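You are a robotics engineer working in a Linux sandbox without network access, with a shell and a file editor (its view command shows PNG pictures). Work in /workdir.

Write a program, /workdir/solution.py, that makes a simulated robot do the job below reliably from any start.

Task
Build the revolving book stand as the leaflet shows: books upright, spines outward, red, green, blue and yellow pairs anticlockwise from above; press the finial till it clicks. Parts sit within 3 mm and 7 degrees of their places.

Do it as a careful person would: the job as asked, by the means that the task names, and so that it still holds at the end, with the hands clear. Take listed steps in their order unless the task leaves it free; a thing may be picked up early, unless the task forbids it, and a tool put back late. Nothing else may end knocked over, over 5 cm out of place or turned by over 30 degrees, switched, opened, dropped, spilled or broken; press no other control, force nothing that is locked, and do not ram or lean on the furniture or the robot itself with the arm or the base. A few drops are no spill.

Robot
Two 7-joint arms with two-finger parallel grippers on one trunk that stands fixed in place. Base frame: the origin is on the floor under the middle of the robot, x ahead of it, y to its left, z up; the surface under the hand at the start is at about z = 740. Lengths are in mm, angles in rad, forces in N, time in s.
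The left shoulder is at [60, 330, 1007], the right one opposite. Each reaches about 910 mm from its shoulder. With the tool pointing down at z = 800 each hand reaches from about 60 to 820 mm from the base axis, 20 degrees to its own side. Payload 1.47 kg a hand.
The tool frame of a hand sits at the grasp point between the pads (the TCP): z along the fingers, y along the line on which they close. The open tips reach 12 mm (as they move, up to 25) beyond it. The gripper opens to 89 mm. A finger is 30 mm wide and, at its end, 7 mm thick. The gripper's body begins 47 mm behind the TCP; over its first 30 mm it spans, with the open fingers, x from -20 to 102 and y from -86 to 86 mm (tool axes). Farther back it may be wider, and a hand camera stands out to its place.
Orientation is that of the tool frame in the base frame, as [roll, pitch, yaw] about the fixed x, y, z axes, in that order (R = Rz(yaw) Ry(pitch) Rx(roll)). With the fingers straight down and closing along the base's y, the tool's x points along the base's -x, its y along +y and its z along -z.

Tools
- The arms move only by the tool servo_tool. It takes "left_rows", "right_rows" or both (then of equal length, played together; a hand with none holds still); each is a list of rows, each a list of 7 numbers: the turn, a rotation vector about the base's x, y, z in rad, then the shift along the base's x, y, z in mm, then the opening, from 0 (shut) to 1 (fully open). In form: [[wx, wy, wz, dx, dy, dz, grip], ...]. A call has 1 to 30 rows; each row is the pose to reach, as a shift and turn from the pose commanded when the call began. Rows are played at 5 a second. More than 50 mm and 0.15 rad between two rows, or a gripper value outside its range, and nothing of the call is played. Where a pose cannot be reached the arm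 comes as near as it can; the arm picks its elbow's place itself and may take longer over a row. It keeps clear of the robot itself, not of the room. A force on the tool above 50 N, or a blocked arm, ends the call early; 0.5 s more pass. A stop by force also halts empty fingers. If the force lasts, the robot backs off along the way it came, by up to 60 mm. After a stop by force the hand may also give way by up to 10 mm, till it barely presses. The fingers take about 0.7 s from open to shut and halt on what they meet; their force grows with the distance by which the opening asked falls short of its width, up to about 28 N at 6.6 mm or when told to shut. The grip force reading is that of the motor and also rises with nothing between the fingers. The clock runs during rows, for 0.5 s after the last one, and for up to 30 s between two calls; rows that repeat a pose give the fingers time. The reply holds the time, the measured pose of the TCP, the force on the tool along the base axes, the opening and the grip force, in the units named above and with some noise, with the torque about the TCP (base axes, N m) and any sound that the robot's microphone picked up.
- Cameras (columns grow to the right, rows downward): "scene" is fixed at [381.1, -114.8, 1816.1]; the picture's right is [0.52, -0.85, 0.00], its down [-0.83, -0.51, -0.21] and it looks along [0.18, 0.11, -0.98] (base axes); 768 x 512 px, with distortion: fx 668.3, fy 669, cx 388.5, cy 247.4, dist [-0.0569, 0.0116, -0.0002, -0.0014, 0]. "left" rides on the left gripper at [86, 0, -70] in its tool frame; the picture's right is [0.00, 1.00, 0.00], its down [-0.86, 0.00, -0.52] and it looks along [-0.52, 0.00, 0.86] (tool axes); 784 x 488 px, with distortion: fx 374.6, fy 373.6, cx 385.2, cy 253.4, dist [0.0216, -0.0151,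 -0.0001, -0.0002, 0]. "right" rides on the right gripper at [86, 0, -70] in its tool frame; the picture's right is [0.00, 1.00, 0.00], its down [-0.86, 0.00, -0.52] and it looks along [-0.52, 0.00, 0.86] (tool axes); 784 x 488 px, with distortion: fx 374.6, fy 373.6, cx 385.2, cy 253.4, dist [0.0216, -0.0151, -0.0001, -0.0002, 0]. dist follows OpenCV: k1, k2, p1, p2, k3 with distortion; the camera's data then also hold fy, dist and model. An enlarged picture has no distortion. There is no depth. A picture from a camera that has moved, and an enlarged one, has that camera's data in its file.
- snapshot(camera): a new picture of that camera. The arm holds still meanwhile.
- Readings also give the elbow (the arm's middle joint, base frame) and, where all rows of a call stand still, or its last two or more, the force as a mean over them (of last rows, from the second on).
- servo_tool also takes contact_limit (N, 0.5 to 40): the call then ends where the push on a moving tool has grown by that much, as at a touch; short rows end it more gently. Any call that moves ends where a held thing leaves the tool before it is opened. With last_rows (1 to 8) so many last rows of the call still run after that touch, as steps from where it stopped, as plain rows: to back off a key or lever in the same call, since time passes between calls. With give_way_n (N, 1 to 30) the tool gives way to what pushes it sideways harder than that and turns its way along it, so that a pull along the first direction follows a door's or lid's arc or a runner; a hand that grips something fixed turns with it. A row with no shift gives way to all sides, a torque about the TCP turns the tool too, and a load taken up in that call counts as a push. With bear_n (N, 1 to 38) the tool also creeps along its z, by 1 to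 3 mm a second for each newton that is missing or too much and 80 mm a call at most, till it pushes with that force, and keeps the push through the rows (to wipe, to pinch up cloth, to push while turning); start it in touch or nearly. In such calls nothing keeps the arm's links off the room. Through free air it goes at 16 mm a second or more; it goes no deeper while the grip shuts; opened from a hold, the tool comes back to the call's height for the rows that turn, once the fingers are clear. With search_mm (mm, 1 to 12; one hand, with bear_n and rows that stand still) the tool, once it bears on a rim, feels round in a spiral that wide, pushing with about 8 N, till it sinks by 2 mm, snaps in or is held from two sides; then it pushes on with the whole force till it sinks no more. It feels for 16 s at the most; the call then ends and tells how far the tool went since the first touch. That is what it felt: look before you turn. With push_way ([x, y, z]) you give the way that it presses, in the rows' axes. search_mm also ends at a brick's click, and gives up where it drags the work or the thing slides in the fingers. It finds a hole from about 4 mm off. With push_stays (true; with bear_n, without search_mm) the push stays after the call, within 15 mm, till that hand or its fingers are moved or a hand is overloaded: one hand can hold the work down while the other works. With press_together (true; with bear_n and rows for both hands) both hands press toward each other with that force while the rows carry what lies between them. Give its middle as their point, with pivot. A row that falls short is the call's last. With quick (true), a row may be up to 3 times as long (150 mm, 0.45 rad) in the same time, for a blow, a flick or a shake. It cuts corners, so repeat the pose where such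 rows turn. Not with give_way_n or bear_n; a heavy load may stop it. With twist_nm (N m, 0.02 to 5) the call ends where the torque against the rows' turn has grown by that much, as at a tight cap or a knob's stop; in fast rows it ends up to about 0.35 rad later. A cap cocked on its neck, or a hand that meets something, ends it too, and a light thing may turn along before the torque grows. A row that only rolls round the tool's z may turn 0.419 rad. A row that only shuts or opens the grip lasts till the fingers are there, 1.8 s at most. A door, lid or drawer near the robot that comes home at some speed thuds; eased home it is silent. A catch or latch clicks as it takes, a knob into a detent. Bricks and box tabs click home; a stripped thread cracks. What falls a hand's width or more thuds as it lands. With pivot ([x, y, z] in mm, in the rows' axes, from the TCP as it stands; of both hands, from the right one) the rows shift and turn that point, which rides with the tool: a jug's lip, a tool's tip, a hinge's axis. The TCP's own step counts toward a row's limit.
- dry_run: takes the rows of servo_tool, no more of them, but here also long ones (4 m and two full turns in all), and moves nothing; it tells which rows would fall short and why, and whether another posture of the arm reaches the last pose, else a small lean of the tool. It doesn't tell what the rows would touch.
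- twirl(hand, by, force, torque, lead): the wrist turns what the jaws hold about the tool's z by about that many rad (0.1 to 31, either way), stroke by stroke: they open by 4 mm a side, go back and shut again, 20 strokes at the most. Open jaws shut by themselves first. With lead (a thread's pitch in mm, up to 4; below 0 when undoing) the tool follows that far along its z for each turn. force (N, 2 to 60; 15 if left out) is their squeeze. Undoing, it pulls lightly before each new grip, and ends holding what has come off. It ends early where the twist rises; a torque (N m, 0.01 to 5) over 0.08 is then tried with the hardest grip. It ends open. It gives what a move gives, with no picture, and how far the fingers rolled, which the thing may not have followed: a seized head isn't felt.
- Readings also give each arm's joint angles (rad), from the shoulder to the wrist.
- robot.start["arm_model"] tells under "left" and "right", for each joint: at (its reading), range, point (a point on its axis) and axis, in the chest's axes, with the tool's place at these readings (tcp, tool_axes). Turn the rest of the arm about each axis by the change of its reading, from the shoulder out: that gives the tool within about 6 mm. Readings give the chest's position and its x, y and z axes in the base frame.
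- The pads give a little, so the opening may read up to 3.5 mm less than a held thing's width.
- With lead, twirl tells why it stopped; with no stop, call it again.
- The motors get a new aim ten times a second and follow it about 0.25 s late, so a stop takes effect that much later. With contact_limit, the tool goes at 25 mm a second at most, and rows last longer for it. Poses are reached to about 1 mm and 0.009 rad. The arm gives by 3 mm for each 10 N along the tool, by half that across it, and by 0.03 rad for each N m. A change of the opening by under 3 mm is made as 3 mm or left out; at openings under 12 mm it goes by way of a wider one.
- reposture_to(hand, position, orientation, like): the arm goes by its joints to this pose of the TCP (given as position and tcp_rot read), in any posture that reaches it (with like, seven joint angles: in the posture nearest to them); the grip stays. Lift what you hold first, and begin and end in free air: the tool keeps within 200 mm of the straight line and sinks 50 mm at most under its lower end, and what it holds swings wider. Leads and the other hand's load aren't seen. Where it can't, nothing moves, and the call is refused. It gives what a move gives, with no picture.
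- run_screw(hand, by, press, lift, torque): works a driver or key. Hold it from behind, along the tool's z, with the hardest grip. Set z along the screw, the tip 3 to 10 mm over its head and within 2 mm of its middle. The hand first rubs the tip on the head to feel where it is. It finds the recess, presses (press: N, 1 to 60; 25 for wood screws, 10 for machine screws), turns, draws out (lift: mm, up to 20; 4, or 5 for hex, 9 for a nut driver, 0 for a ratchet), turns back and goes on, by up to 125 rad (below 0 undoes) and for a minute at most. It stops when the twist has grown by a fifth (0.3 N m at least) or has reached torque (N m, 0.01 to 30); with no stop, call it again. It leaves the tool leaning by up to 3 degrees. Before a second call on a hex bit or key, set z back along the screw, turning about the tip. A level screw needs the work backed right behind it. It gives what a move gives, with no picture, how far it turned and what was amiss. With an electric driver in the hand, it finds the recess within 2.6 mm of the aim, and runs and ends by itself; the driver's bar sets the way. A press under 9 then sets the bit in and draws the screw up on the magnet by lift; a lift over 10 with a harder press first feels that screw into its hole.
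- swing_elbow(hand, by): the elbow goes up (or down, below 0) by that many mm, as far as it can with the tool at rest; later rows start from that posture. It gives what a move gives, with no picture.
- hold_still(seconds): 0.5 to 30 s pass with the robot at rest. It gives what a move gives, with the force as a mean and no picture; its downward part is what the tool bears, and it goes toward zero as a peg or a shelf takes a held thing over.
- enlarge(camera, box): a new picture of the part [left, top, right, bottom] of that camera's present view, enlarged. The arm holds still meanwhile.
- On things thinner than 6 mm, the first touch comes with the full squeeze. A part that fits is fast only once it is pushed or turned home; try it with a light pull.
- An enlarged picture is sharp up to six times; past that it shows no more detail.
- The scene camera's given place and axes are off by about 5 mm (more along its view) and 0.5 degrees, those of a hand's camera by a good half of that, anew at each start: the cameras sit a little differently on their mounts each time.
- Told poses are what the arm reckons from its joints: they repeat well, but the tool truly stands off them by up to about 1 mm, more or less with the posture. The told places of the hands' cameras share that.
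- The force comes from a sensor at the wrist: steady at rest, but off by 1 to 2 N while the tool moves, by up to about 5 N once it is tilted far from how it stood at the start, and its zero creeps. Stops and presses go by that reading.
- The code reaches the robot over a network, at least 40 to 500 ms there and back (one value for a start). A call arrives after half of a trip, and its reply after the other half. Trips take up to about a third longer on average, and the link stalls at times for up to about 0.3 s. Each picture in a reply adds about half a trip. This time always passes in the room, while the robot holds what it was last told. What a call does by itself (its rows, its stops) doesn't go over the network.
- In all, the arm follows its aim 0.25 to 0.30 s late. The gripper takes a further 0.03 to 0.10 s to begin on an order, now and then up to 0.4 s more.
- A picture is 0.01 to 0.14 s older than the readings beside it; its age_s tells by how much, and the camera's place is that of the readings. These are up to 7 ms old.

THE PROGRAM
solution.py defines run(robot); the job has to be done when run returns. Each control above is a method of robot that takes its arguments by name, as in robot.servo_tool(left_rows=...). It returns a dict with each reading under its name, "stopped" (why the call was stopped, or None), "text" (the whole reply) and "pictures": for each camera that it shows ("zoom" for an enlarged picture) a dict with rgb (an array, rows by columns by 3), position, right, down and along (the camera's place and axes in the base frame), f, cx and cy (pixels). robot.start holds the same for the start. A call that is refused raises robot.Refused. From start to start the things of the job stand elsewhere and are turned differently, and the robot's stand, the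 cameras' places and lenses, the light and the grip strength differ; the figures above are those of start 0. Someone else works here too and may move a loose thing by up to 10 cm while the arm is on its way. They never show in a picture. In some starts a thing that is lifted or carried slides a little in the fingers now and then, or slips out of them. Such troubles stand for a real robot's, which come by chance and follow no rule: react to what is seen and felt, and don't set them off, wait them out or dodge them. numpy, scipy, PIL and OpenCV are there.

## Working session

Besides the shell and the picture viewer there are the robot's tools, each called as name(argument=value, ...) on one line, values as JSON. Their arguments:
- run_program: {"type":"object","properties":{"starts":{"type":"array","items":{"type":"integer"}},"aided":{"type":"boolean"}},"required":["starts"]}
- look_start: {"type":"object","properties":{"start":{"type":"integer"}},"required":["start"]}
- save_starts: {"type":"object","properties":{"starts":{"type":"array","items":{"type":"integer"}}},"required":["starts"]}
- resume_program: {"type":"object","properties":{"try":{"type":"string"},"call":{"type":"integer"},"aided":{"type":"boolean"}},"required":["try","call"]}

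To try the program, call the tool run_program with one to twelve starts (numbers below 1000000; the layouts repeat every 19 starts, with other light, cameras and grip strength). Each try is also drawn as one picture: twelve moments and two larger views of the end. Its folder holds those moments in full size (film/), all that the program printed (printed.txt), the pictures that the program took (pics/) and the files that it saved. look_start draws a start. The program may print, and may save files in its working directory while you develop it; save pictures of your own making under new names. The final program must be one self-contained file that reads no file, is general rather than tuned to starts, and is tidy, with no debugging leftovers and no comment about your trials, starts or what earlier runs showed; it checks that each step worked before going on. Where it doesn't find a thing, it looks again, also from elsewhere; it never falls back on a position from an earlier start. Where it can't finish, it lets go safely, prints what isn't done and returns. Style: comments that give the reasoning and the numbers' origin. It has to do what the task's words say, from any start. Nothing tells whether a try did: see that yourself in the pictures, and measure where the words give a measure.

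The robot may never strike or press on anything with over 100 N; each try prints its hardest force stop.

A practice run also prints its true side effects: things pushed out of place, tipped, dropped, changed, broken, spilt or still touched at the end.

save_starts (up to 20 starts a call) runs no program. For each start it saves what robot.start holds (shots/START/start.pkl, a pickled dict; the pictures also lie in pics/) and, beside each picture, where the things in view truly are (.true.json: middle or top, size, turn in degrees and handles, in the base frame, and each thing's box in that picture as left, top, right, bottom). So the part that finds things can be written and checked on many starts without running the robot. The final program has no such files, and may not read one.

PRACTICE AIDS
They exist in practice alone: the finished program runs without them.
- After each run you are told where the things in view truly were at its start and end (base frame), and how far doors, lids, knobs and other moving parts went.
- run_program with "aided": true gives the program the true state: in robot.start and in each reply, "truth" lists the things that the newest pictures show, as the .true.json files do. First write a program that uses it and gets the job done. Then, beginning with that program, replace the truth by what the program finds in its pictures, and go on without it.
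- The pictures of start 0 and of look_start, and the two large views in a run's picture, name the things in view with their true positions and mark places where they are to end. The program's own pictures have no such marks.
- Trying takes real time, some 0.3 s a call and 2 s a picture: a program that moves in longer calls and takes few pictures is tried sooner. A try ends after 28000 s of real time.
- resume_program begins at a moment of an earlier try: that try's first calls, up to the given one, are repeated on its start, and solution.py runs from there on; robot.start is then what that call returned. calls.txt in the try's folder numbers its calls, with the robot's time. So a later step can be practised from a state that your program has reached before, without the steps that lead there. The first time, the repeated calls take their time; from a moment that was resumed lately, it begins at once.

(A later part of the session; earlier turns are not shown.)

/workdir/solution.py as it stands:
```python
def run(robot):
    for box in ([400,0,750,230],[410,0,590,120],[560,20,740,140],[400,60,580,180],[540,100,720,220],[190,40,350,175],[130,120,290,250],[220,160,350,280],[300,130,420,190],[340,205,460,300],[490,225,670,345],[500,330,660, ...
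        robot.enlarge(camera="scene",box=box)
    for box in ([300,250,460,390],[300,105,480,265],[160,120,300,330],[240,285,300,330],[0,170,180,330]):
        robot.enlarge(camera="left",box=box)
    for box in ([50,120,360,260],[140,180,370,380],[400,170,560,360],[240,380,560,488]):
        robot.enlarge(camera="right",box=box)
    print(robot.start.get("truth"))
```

View /workdir/dev/a.png

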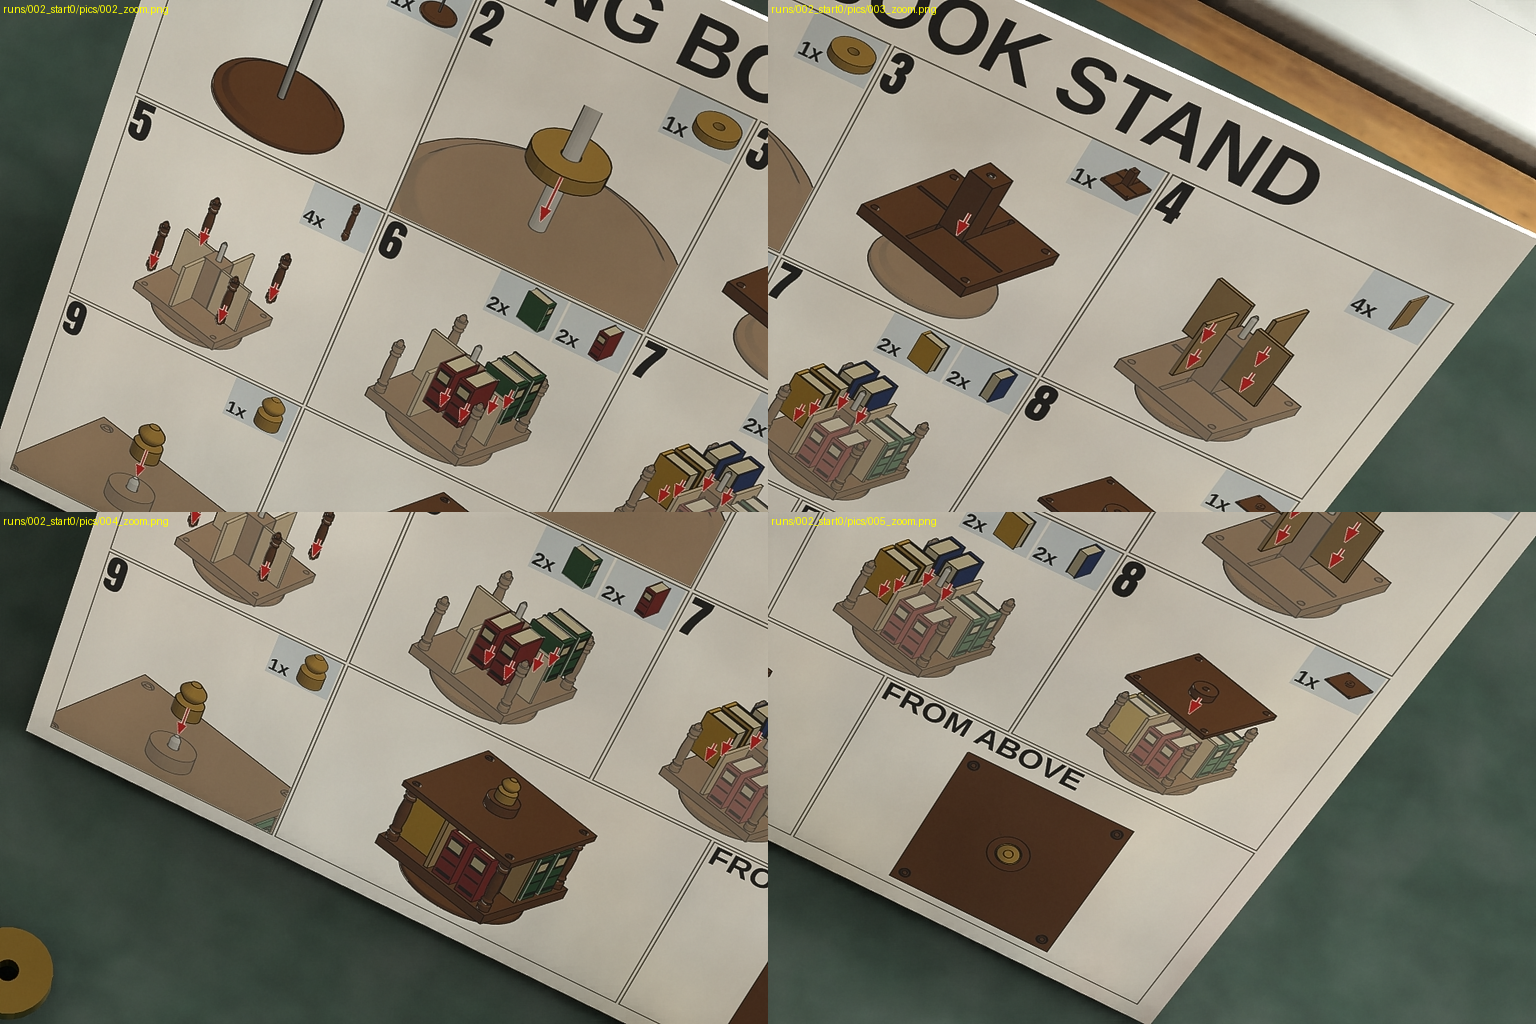

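View /workdir/dev/b.png

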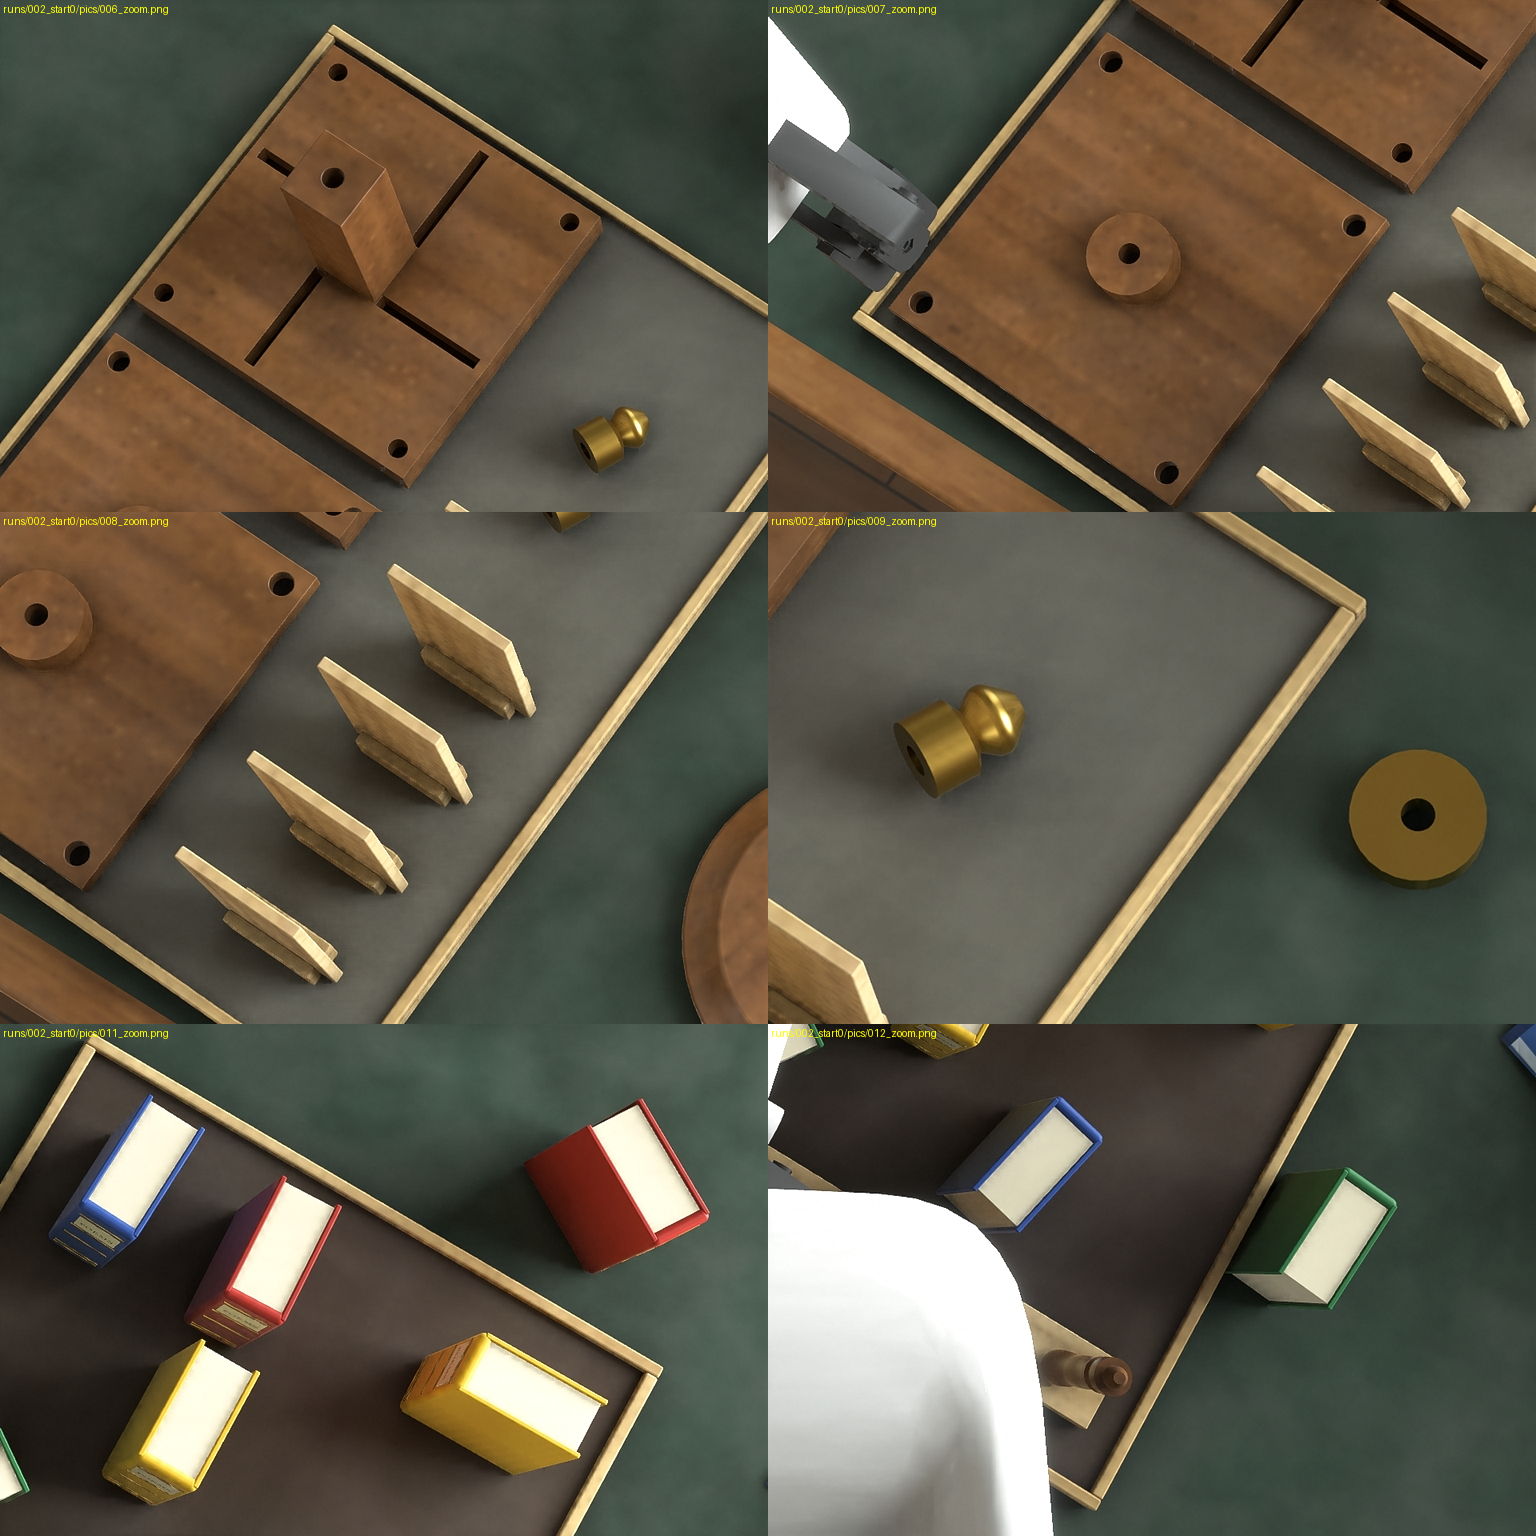

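View /workdir/dev/c.png

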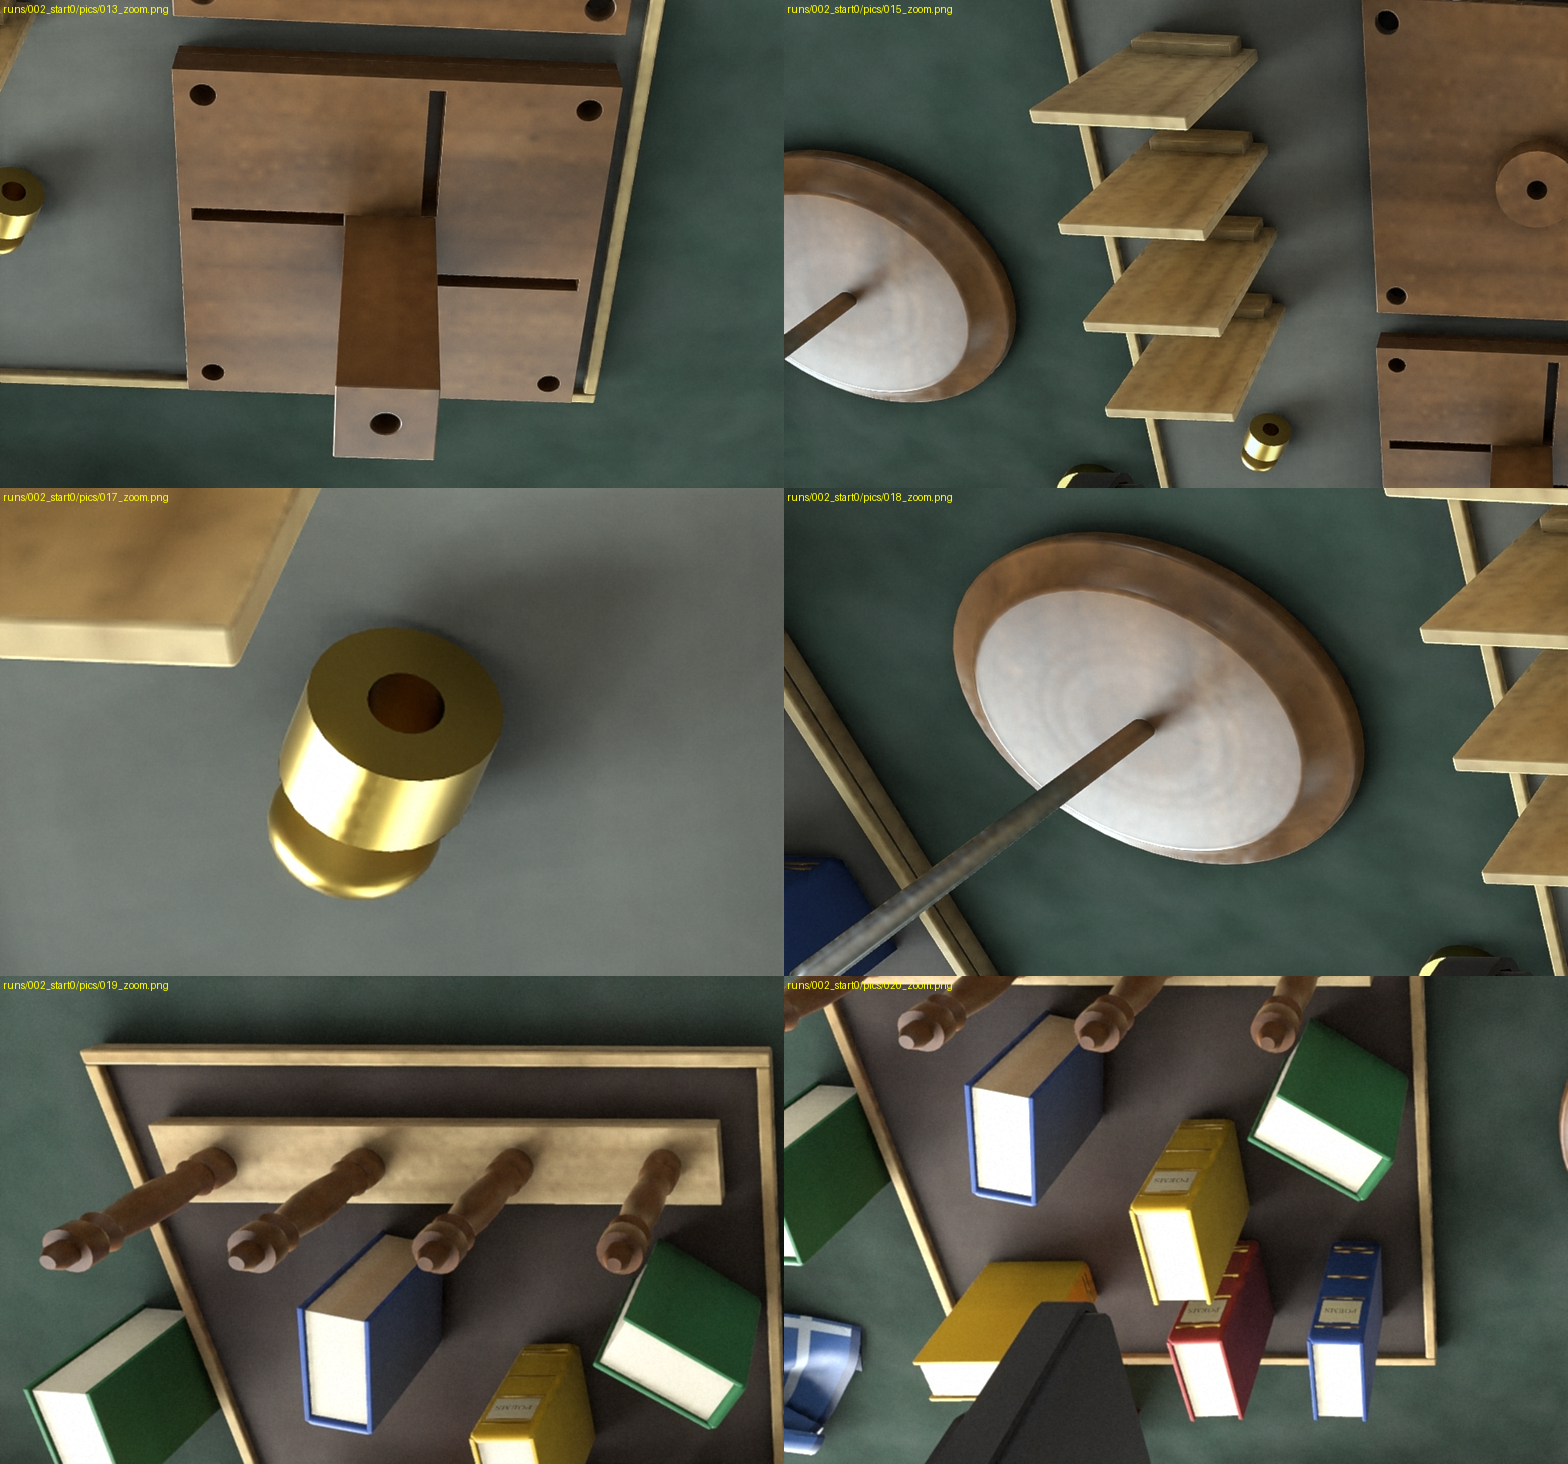

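View /workdir/runs/002_start0/film.png

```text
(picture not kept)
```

View /workdir/dev/m2.png

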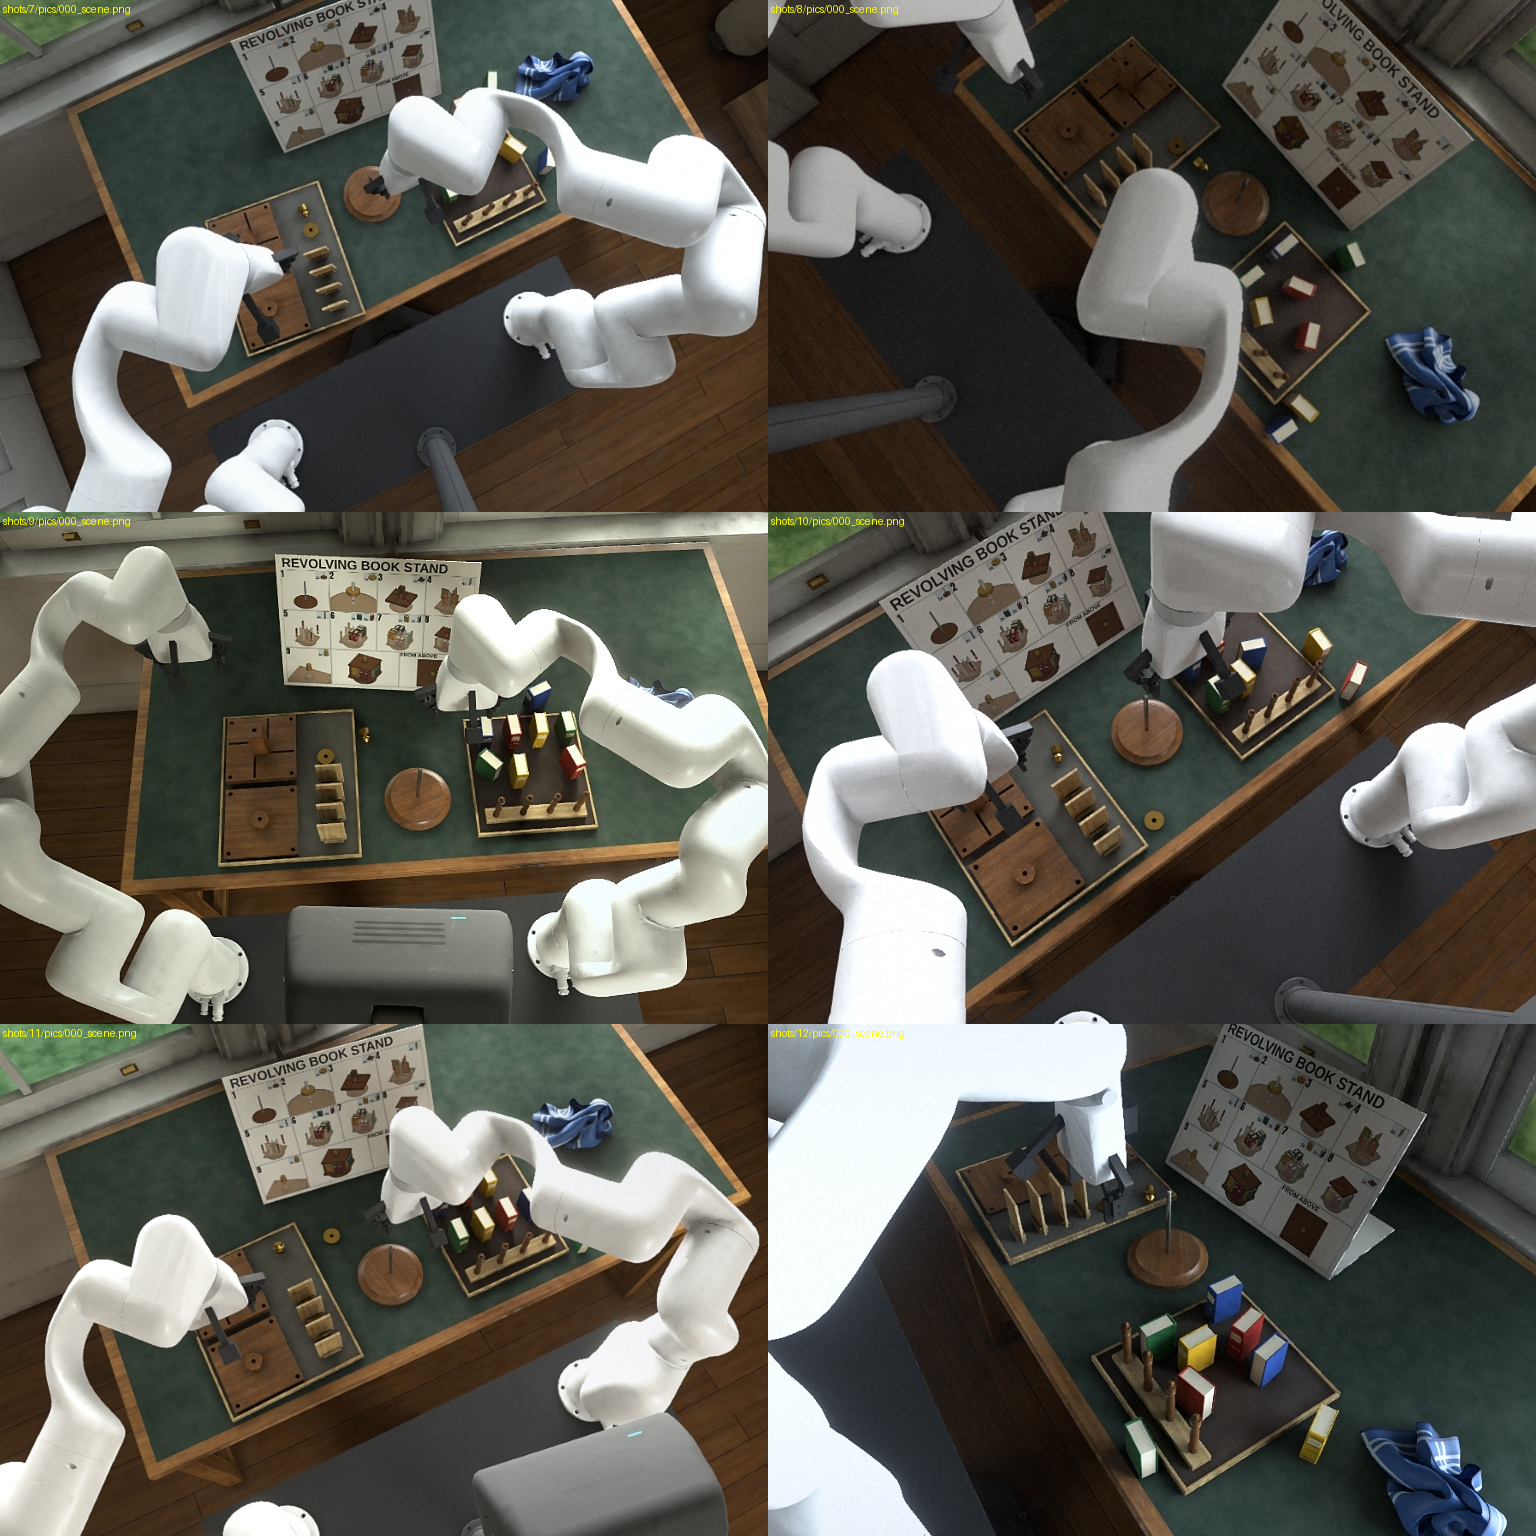

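View /workdir/dev/m3.png

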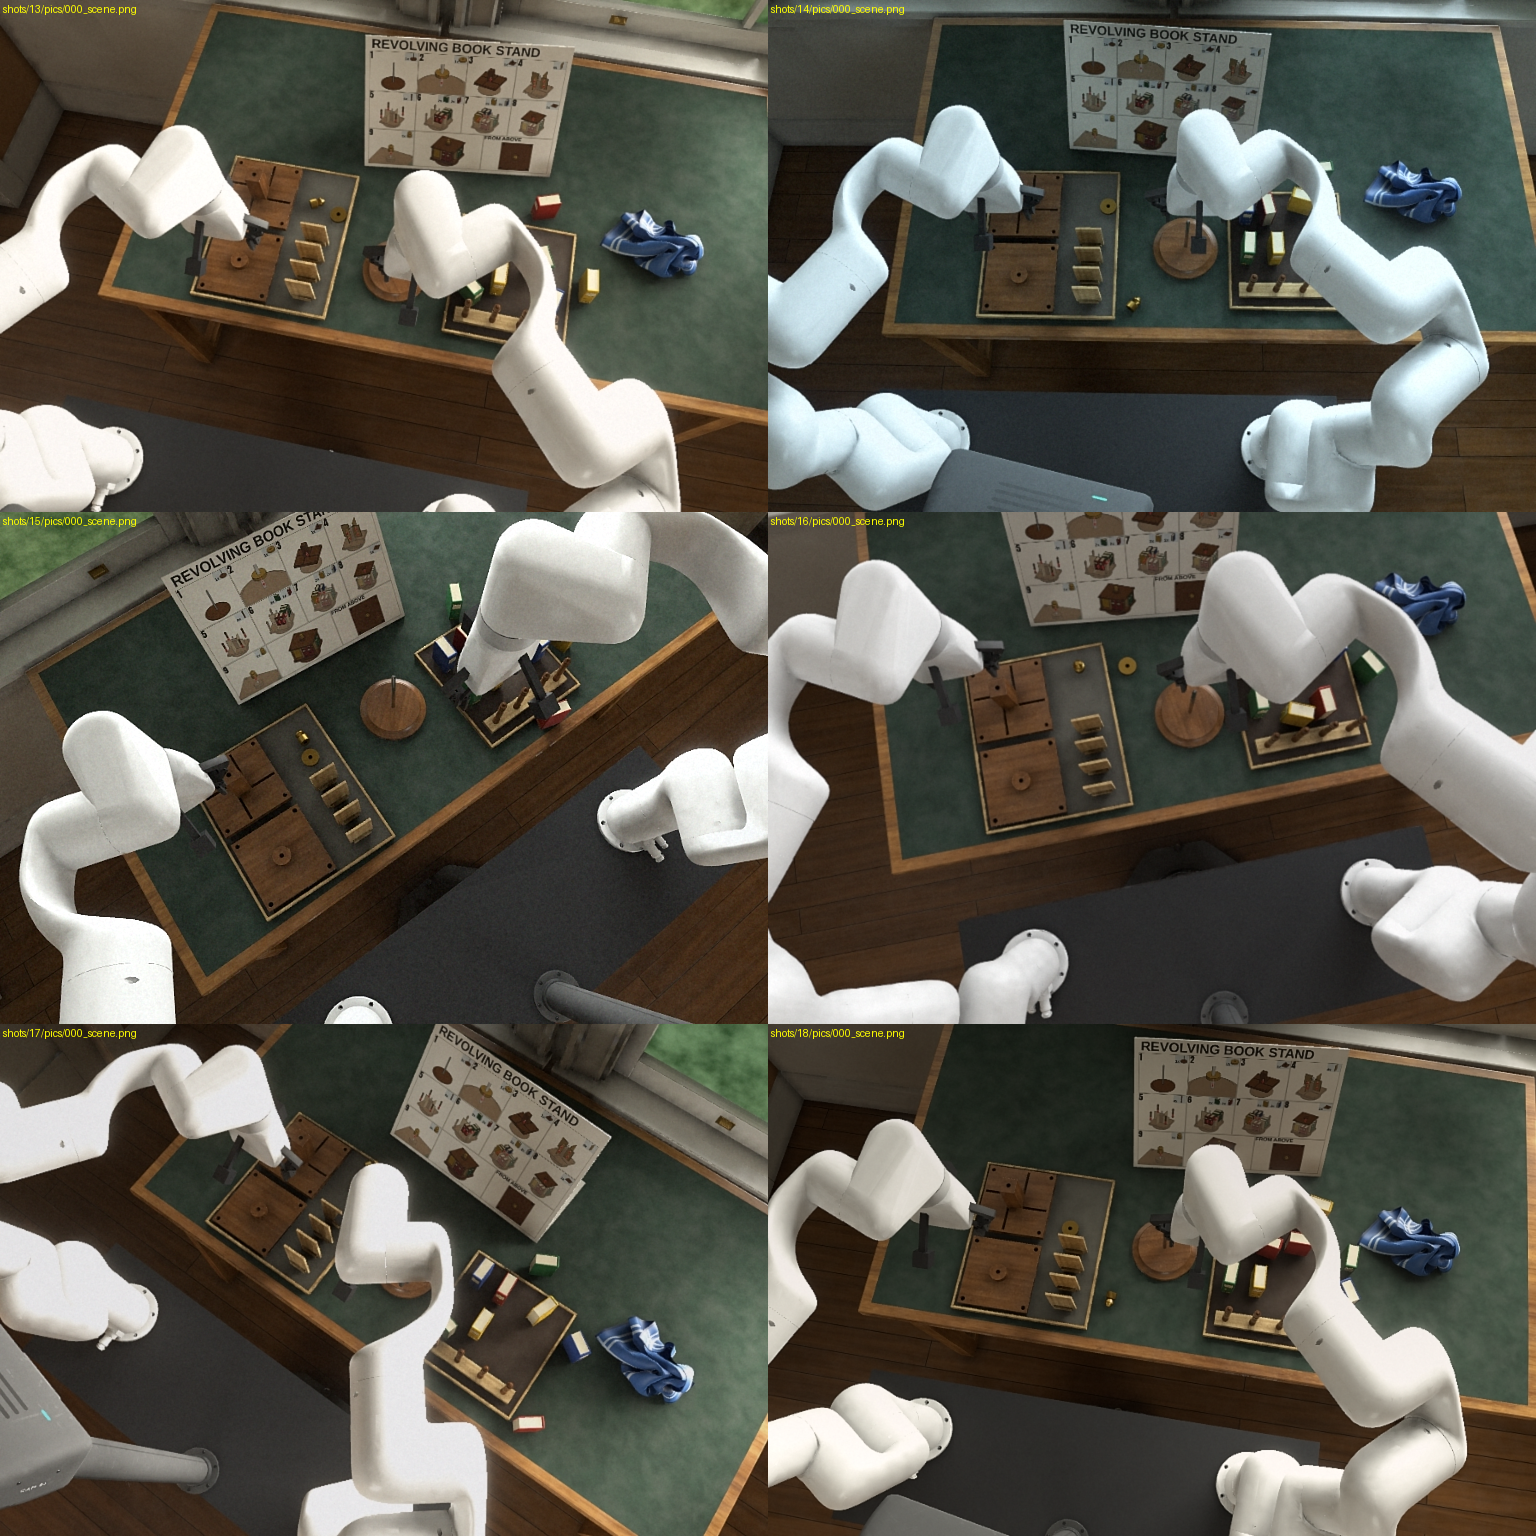

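```bash
cd /workdir; python3 -c "
import json,pickle
for s in range(19):
    T={}
    for c in ('scene','left','right'):
        for t in json.load(open(f'shots/{s}/pics/000_{c}.true.json'))['things']:
            T[(t['name'],tuple(t['centre']))]=t
    d=pickle.load(open(f'shots/{s}/start.pkl','rb'))
    print(s,'L',d['left_position'],'R',d['right_position'],'chest',d['chest position'],'cam',d['pictures']['scene']['position'],d['pictures']['scene']['f'],d['pictures']['left']['f'],d['pictures']['left']['rgb'].shape)
    o={}
    for (n,c),t in sorted(T.items()): o.setdefault(n.split()[0][:4],[]).append('%d,%d,%d/%d%s'%(*c,t['yaw'],'' if not t['tilt'] else 't%d'%t['tilt']))
    print('    ','; '.join(k+' '+' '.join(v) for k,v in o.items()))
"
```

```text
0 L [435.1, 309.4, 1056.1] R [446.6, -121.2, 1038.6] chest [0.2, 0.1, 1006.8] cam [ 381.1 -114.8 1816.1] 668.3 374.6 (488, 784, 3)
     bear 703,57,744/-129; lowe 668,306,795/-93; mini 537,-303,783/77 537,-184,783/145 574,-415,775/85 655,-246,783/-87 655,-188,783/-92 753,-347,775/-32; part 448,168,792/-93 490,166,792/-93 532,164,792/-93; top 502,313,759/-93; turn 480,-303,799/-90 480,-247,799/-90 480,-191,799/-90; weig 565,-20,818/164
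1 L [592.2, 216.6, 988.8] R [401.3, -230.9, 1041.2] chest [-0.1, -0.1, 1007.0] cam [ 152.4 -151.  1839.1] 541.6 374.6 (488, 784, 3)
     bear 479,15,752/-72; lowe 513,170,795/-86; mini 370,-334,783/35 477,-490,783/45 497,-331,783/-91 498,-389,783/-86 604,-557,775/-155; part 311,7,792/-86 353,10,792/-86 395,13,792/-86 437,16,792/-86; top 347,158,759/-86; turn 322,-337,799/-89 323,-393,799/-89 324,-449,799/-89; weig 374,-179,818/20
2 L [446.4, 361.3, 1083.1] R [383.5, -80.2, 1062.1] chest [-0.1, 0.1, 1007.2] cam [ 192.  -192.6 1788.4] 580.0 374.6 (488, 784, 3)
     bear 524,178,752/60; lowe 518,293,795/-90; mini 377,-434,775/89 377,-311,783/-44 431,-189,783/-106 485,-379,783/-98 509,-265,783/-99 521,-209,783/-104; part 305,145,792/-90 347,145,792/-90 389,145,792/-90; top 352,293,759/-90; turn 326,-285,799/-102 338,-230,799/-102 349,-175,799/-102; weig 488,-44,818/7
3 L [442.5, 281.5, 1085.7] R [375.6, -109.2, 1081.8] chest [-0.0, -0.1, 1007.1] cam [ 341.7  -21.1 1811.9] 499.3 374.6 (488, 784, 3)
     bear 605,69,752/31; lowe 621,208,795/-90; mini 398,-480,775/-14 484,-350,783/-105 513,-238,783/-94 574,-300,783/53 605,-412,783/-86 605,-238,783/-92; part 405,95,792/-90 447,95,792/-90 489,95,792/-90; top 452,243,759/-90; turn 430,-353,799/-90 430,-297,799/-90 430,-241,799/-90; weig 517,-57,818/-95
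4 L [440.0, 141.7, 1064.6] R [401.0, -230.6, 1040.4] chest [0.1, 0.0, 1007.1] cam [ 167.7  -60.5 1806.9] 489.8 374.6 (488, 784, 3)
     bear 468,72,752/-146; lowe 515,195,795/-92; mini 352,-539,775/-153 413,-462,783/-88 413,-288,783/-94 505,-346,783/-87 505,-288,783/-92 584,-463,775/162; part 298,54,792/-92 340,53,792/-92 382,51,792/-92; top 349,200,759/-92; turn 330,-403,799/-90 330,-347,799/-90 330,-291,799/-90; weig 490,-143,818/-19
5 L [437.9, 149.8, 1023.4] R [425.2, -184.3, 1068.7] chest [0.0, 0.1, 1006.9] cam [ 198.9  -39.2 1788.8] 500.9 374.6 (488, 784, 3)
     bear 578,79,752/-179; lowe 568,193,795/-90; mini 418,-401,783/171 437,-528,775/-6 438,-284,783/106 510,-531,775/-97 555,-346,783/-87 555,-288,783/-92; part 355,45,792/-90 397,45,792/-90 439,45,792/-90; top 402,193,759/-90; turn 380,-403,799/-90 380,-347,799/-90 380,-291,799/-90; weig 555,-121,818/-94
6 L [363.0, 286.5, 1089.7] R [389.6, -35.6, 1062.3] chest [-0.1, 0.2, 1006.9] cam [ 343.8   27.5 1827.4] 519.8 374.6 (488, 784, 3)
     bear 581,205,752/-94; lowe 615,351,795/-94; mini 390,-388,775/78 513,-138,783/-94 588,-246,783/-65 590,-381,775/-94 605,-196,783/-87 605,-138,783/-92; part 392,219,792/-94 434,216,792/-94 476,213,792/-94; top 449,363,759/-94; turn 430,-253,799/-90 430,-197,799/-90 430,-141,799/-90; weig 548,8,818/163
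7 L [369.3, 130.5, 1086.8] R [427.5, -177.3, 1005.8] chest [-0.0, -0.2, 1006.9] cam [ 231.2  -38.7 1850.7] 469.3 374.6 (488, 784, 3)
     bear 477,42,752/-96; lowe 516,187,795/-96; mini 376,-539,775/56 413,-288,783/-94 505,-346,783/-87 505,-288,783/-92 587,-417,775/-2 605,-503,775/60; part 288,62,792/-96 330,58,792/-96 372,53,792/-96; top 351,205,759/-96; turn 330,-403,799/-90 330,-347,799/-90 330,-291,799/-90; weig 494,-128,818/-74
8 L [401.5, 228.6, 1082.6] R [368.4, -132.3, 1087.1] chest [-0.0, -0.1, 1006.8] cam [ 290.6 -225.9 1794.7] 523.4 374.6 (488, 784, 3)
     bear 602,68,752/19; lowe 618,243,795/-90; mini 365,-484,775/-98 513,-238,783/-94 521,-394,783/-57 573,-315,783/23 605,-238,783/-92 698,-340,775/159; part 405,95,792/-90 447,95,792/-90 489,95,792/-90; top 452,243,759/-90; turn 430,-353,799/-90 430,-297,799/-90 430,-241,799/-90; weig 612,-104,818/174
9 L [577.7, 327.3, 1006.3] R [435.0, -158.4, 1020.8] chest [-0.0, -0.0, 1006.9] cam [-136.     8.9 2058.7] 668.3 374.6 (488, 784, 3)
     bear 490,105,752/-156; lowe 518,243,795/-90; mini 425,-413,783/-72 430,-236,783/131 505,-412,783/-86 505,-296,783/-87 505,-238,783/-92 593,-366,775/-157; part 305,95,792/-90 347,95,792/-90 389,95,792/-90; top 352,243,759/-90; turn 330,-353,799/-90 330,-297,799/-90 330,-241,799/-90; weig 383,-83,818/-71
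10 L [420.4, 193.7, 1019.6] R [378.2, -101.4, 1074.2] chest [-0.1, 0.0, 1007.0] cam [  88.8  156.1 1736.8] 556.4 374.6 (488, 784, 3)
     bear 297,4,744/33; lowe 518,243,795/-90; mini 278,-476,775/27 413,-238,783/-94 445,-351,783/-24 505,-296,783/-87 505,-238,783/-92 592,-353,775/6; part 305,95,792/-90 347,95,792/-90 389,95,792/-90; top 352,243,759/-90; turn 330,-353,799/-90 330,-297,799/-90 330,-241,799/-90; weig 447,-92,818/-87
11 L [389.4, 251.1, 1090.0] R [449.3, -110.6, 1012.1] chest [-0.1, 0.1, 1007.0] cam [ -18.7  152.2 2069.5] 668.3 374.6 (488, 784, 3)
     bear 595,2,744/5; lowe 565,263,795/-88; mini 349,-480,775/75 463,-412,783/-88 463,-354,783/-93 463,-238,783/-94 555,-296,783/-87 555,-238,783/-92; part 357,107,792/-88 399,109,792/-88 441,111,792/-88; top 399,257,759/-88; turn 380,-353,799/-90 380,-297,799/-90 380,-241,799/-90; weig 459,-75,818/-171
12 L [459.2, 347.9, 1004.7] R [454.7, -86.6, 995.3] chest [0.1, -0.0, 1006.9] cam [ 185.7 -655.9 1522.6] 621.4 374.6 (488, 784, 3)
     bear 576,130,752/-56; lowe 624,293,795/-92; mini 369,-328,775/174 471,-303,783/-168 478,-198,783/89 591,-314,783/101 591,-260,783/-75 605,-188,783/-92; part 406,152,792/-92 448,150,792/-92 490,149,792/-92; top 458,298,759/-92; turn 430,-303,799/-90 430,-247,799/-90 430,-191,799/-90; weig 602,-36,818/57
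13 L [442.3, 136.2, 1048.9] R [419.5, -194.9, 1077.1] chest [-0.0, 0.1, 1006.8] cam [  45.1 -239.5 2071.4] 668.3 374.6 (488, 784, 3)
     bear 652,14,752/97; lowe 668,193,795/-90; mini 522,-458,783/77 525,-291,783/-42 610,-431,783/-67 652,-347,783/-87 652,-289,783/-92 745,-426,775/-161; part 455,45,792/-90 497,45,792/-90 539,45,792/-90; top 502,193,759/-90; turn 476,-403,799/-90 477,-347,799/-90 477,-291,799/-90; weig 550,-133,818/36
14 L [429.5, 172.9, 1045.3] R [432.4, -164.1, 1036.1] chest [-0.0, -0.1, 1007.1] cam [ -33.5 -102.6 2094.6] 668.3 374.6 (488, 784, 3)
     bear 568,13,752/88; lowe 568,193,795/-90; mini 463,-288,783/-94 502,-467,783/-90 553,-330,783/101 555,-288,783/-92 645,-452,775/7; part 355,45,792/-90 397,45,792/-90 439,45,792/-90 481,45,792/-90; top 402,193,759/-90; turn 380,-403,799/-90 380,-347,799/-90 380,-291,799/-90; weig 476,-157,818/88
15 L [499.3, 317.8, 994.5] R [369.4, -129.8, 1092.1] chest [-0.3, -0.2, 1007.1] cam [ 172.4  174.2 1764. ] 519.0 374.6 (488, 784, 3)
     bear 540,116,752/-92; lowe 568,263,795/-92; mini 318,-340,775/165 463,-412,783/-88 463,-238,783/-94 555,-296,783/-87 555,-238,783/-92 652,-341,775/-119; part 350,122,792/-92 392,120,792/-92 434,119,792/-92; top 402,268,759/-92; turn 380,-353,799/-90 380,-297,799/-90 380,-241,799/-90; weig 532,-87,818/-48
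16 L [554.9, 311.4, 983.2] R [457.6, -69.7, 1030.2] chest [0.1, 0.1, 1007.0] cam [ 223.1   61.7 1785.9] 529.4 374.6 (488, 784, 3)
     bear 598,49,744/-99; lowe 569,294,795/-90; mini 435,-311,783/92 463,-188,783/-94 491,-422,775/-63 539,-191,783/-79 543,-355,783/162 555,-246,783/-87; part 357,146,792/-90 399,146,792/-90 441,146,792/-90; top 403,294,759/-90; turn 380,-303,799/-90 380,-247,799/-90 380,-191,799/-90; weig 476,-55,818/-173
17 L [427.8, 176.2, 1040.6] R [374.6, -112.9, 1081.4] chest [0.1, -0.1, 1007.0] cam [  92.6 -330.3 2112.2] 668.3 374.6 (488, 784, 3)
     bear 579,103,752/172; lowe 568,243,795/-90; mini 351,-483,775/37 421,-234,783/165 540,-482,775/-34 555,-296,783/-87 555,-238,783/-92 652,-335,775/27; part 355,95,792/-90 397,95,792/-90 439,95,792/-90; top 402,243,759/-90; turn 380,-353,799/-90 380,-297,799/-90 380,-241,799/-90; weig 490,-96,818/-80
18 L [392.7, 244.6, 1077.8] R [433.0, -164.5, 1055.3] chest [-0.0, 0.1, 1007.1] cam [  46.5 -151.8 2113.7] 668.3 374.6 (488, 784, 3)
     bear 526,115,752/73; lowe 568,243,795/-90; mini 463,-238,783/-94 466,-481,775/119 540,-481,775/-94 543,-308,783/-11 555,-238,783/-92 558,-372,783/-1; part 355,95,792/-90 397,95,792/-90 439,95,792/-90; top 402,243,759/-90; turn 380,-353,799/-90 380,-297,799/-90 380,-241,799/-90; weig 515,-93,818/106
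```

```bash
cd /workdir; cat > dev/base0.py <<'E'
import numpy as np, pickle, time
from scipy.spatial.transform import Rotation as Rot
DOWN=np.array([[-1.,0,0],[0,1,0],[0,0,-1]])
def Rz(a): return Rot.from_rotvec([0,0,a]).as_matrix()
def Ry(a): return Rot.from_rotvec([0,a,0]).as_matrix()
def tool(yaw,tilt=0.): return Rz(yaw)@DOWN@Ry(tilt)
class B:
    def __init__(s,robot): s.r=robot; s.last=robot.start; s.log=[]; s.grip={'left':1.,'right':1.}
    def pose(s,h): return np.array(s.last[h+'_position'],float),Rot.from_euler('xyz',s.last[h+'_tcp_rot']).as_matrix()
    def move(s,h,p=None,R=None,grip=None,step=40,**kw):
        if grip is not None: s.grip[h]=grip
        p0,R0=s.pose(h)
        d=np.zeros(3) if p is None else np.array(p)-p0
        w=np.zeros(3) if R is None else Rot.from_matrix(R@R0.T).as_rotvec()
        n=int(max(1,np.ceil(np.linalg.norm(d)/step),np.ceil(np.linalg.norm(w)/0.14)))
        rows=[[*(w*k/n),*(d*k/n),s.grip[h]] for k in range(1,n+1)]
        rows=[[float(x) for x in r] for r in rows]
        t=time.time()
        s.last=s.r.servo_tool(**{h+'_rows':rows},**kw)
        p1,R1=s.pose(h)
        print('move',h,n,'t %.1f'%s.last['clock'],'real %.1f'%(time.time()-t),'err',np.round(p1-p0-d,2),None if R is None else np.round(Rot.from_matrix(R1@R.T).as_rotvec(),4),s.last['stopped'],list(s.last.get('pictures',{})),s.last[h+'_joint angles'],s.last[h+'_opening'],s.last[h+'_ft_force'])
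        return s.last
    def snap(s,c,tag='',box=None):
        t=time.time()
        r=s.r.snapshot(camera=c) if box is None else s.r.enlarge(camera=c,box=[int(x) for x in box])
        P=r['pictures'][c if box is None else 'zoom']
        s.log.append(dict(tag=tag,cam=c,pic=P,box=box,read={k:v for k,v in s.last.items() if k not in('pictures','arm_model')},read2={k:v for k,v in r.items() if k!='pictures'}))
        print('pic',len(s.log)-1,tag,'real %.1f'%(time.time()-t))
        return P
    def zoom_at(s,c,P,X,w,tag=''):
        d=np.array(X)-P['position'];z=d@P['along']
        u=P['cx']+P['f']*(d@P['right'])/z;v=P['cy']+P['f']*(d@P['down'])/z
        H,W=P['rgb'].shape[:2];h=w*H/W
        u=np.clip(u,w/2,W-w/2);v=np.clip(v,h/2,H-h/2)
        return s.snap(c,tag,[u-w/2,v-h/2,u+w/2,v+h/2])
    def save(s): pickle.dump(s.log,open('log.pkl','wb'))
E
cat dev/base0.py > solution.py; cat >> solution.py <<'E'
def run(robot):
    b=B(robot)
    b.move('right',[700,-70,1050],tool(0,-0.25))
    print(b.last['text'])
    P=b.snap('right','leaf')
    print(b.log[-1]['read2'])
    b.move('left',[640,306,930],tool(0.3))
    P=b.snap('left','deck')
    b.move('left',[668,306,930],tool(np.pi/2))
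    P=b.snap('left','deck')
    b.move('left',[668,306,930],tool(np.pi),grip=0.5)
    P=b.snap('left','deck')
    b.move('left',[668,306,930],tool(1.5*np.pi),grip=0)
    P=b.snap('left','deck')
    P=b.snap('scene')
    for d in (0.1,0.2,0.3,0.5,-0.1,-0.2,-0.3,-0.5,1,-1):
        b.move('left',b.pose('left')[0]+[d,d,0])
    print(robot.dry_run(left_rows=[[0,0,2.0,0,0,0,0]]))
    b.save()
E
```

```text
(no output)
```

run_program(starts=[0], aided=true)

```text
start 0: the program ran to its end; ended at 26 s after 22 calls; force stops 0; side effects: none; picture: runs/003_start0/film.png
truly, at the start (base frame, mm): weighted foot middle [565.0, -20.0, 818.0], turned 164.0 degrees; bearing ring middle [703.0, 57.0, 744.0], turned -129.0 degrees; lower deck middle [668.0, 306.0, 795.0], turned -93.0 degrees; top deck middle [502.0, 313.0, 759.0], turned -93.0 degrees; partition middle [448.0, 168.0, 792.0], turned -93.0 degrees; turned post middle [480.0, -191.0, 799.0], turned -90.0 degrees; miniature book middle [655.0, -246.0, 783.0], turned -87.0 degrees; miniature book middle [753.0, -347.0, 775.0], turned -32.0 degrees; partition middle [490.0, 166.0, 792.0], turned -93.0 degrees; turned post middle [480.0, -247.0, 799.0], turned -90.0 degrees; miniature book middle [537.0, -184.0, 783.0], turned 145.0 degrees; miniature book middle [574.0, -415.0, 775.0], turned 85.0 degrees; partition middle [532.0, 164.0, 792.0], turned -93.0 degrees; turned post middle [480.0, -303.0, 799.0], turned -90.0 degrees; miniature book middle [537.0, -303.0, 783.0], turned 77.0 degrees; miniature book middle [655.0, -188.0, 783.0], turned -92.0 degrees
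truly, at the end (base frame, mm): weighted foot middle [565.0, -20.0, 818.0], turned 164.0 degrees; bearing ring middle [703.0, 57.0, 744.0], turned -129.0 degrees; lower deck middle [668.0, 306.0, 795.0], turned -93.0 degrees; top deck middle [502.0, 313.0, 759.0], turned -93.0 degrees; partition middle [448.0, 168.0, 792.0], turned -93.0 degrees; miniature book middle [655.0, -246.0, 783.0], turned -87.0 degrees; miniature book middle [753.0, -347.0, 775.0], turned -32.0 degrees; partition middle [490.0, 166.0, 792.0], turned -93.0 degrees; miniature book middle [537.0, -184.0, 783.0], turned 145.0 degrees; miniature book middle [574.0, -415.0, 775.0], turned 85.0 degrees; partition middle [532.0, 164.0, 792.0], turned -93.0 degrees; turned post middle [480.0, -303.0, 799.0], turned -90.0 degrees; miniature book middle [537.0, -303.0, 783.0], turned 77.0 degrees; miniature book middle [655.0, -188.0, 783.0], turned -92.0 degrees; partition middle [574.0, 162.0, 792.0], turned -93.0 degrees; turned post middle [480.0, -359.0, 799.0], turned -90.0 degrees
 reaches the last pose)', 'left hand would fall short': 'row 1 (row 1: joint 1, 7 at its end (1 is at the shoulder); short by 2.0 mm and 0.593 rad; another posture of the arm reaches the last pose)', 'truth': [{'name': 'weighted foot', 'centre': [565.0, -20.0, 818.0], 'size': [140.0, 140.0, 156.0], 'yaw': 164.0, 'tilt': 0, 'foot_top_z': [740.0, 896.0]}, {'name': 'bearing ring', 'centre': [703.0, 57.0, 744.0], 'size': [36.0, 34.0, 8.0], 'yaw': -129.0, 'tilt': 0, 'foot_top_z': [740.0, 748.0]}, {'name': 'lower deck', 'centre': [668.0, 306.0, 795.0], 'size': [150.0, 150.0, 95.0], 'yaw': -93.0, 'tilt': 0, 'foot_top_z': [748.0, 843.0]}, {'name': 'top deck', 'centre': [502.0, 313.0, 759.0], 'size': [150.0, 150.0, 22.0], 'yaw':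 -93.0, 'tilt': 0, 'foot_top_z': [748.0, 770.0]}, {'name': 'partition', 'centre': [448.0, 168.0, 792.0], 'size': [52.0, 5.0, 89.0], 'yaw': -93.0, 'tilt': 0, 'foot_top_z': [748.0, 837.0]}, {'name': 'miniature book', 'centre': [655.0, -246.0, 783.0], 'size': [24.0, 50.0, 70.0], 'yaw': -87.0, 'tilt': 0, 'foot_top_z': [748.0, 818.0]}, {'name': 'miniature book', 'centre': [753.0, -347.0, 775.0], 'size': [24.0, 50.0, 70.0], 'yaw': -32.0, 'tilt': 0, 'foot_top_z': [740.0, 810.0]}, {'name': 'partition', 'centre': [490.0, 166.0, 792.0], 'size': [52.0, 5.0, 89.0], 'yaw': -93.0, 'tilt': 0, 'foot_top_z': [748.0, 837.0]}, {'name': 'miniature book', 'centre': [537.0, -184.0, 783.0], 'size': [24.0, 50.0, 70.0], 'yaw': 145.0, 'tilt': 0, 'foot_top_z': [748.0, 818.0]}, {'name': 'miniature book', 'centre': [574.0, -415.0, 775.0], 'size': [24.0, 50.0, 70.0], 'yaw': 85.0, 'tilt': 0, 'foot_top_z': [740.0, 810.0]}, {'name': 'partition', 'centre': [532.0, 164.0, 792.0], 'size': [52.0, 5.0, 89.0], 'yaw': -93.0, 'tilt': 0, 'foot_top_z': [748.0, 837.0]}, {'name': 'turned post', 'centre': [480.0, -303.0, 799.0], 'size': [13.0, 13.0, 98.0], 'yaw': -90.0, 'tilt': 0, 'foot_top_z': [750.0, 848.0]}, {'name': 'miniature book', 'centre': [537.0, -303.0, 783.0], 'size': [24.0, 50.0, 70.0], 'yaw': 77.0, 'tilt': 0, 'foot_top_z': [748.0, 818.0]}, {'name': 'miniature book', 'centre': [655.0, -188.0, 783.0], 'size': [24.0, 50.0, 70.0], 'yaw': -92.0, 'tilt': 0, 'foot_top_z': [748.0, 818.0]}, {'name': 'partition', 'centre': [574.0, 162.0, 792.0], 'size': [52.0, 5.0, 89.0], 'yaw': -93.0, 'tilt': 0, 'foot_top_z': [748.0, 837.0]}, {'name': 'turned post', 'centre': [480.0, -359.0, 799.0], 'size': [13.0, 13.0, 98.0], 'yaw': -90.0, 'tilt': 0, 'foot_top_z': [750.0, 848.0]}], 'pictures': {}}
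```

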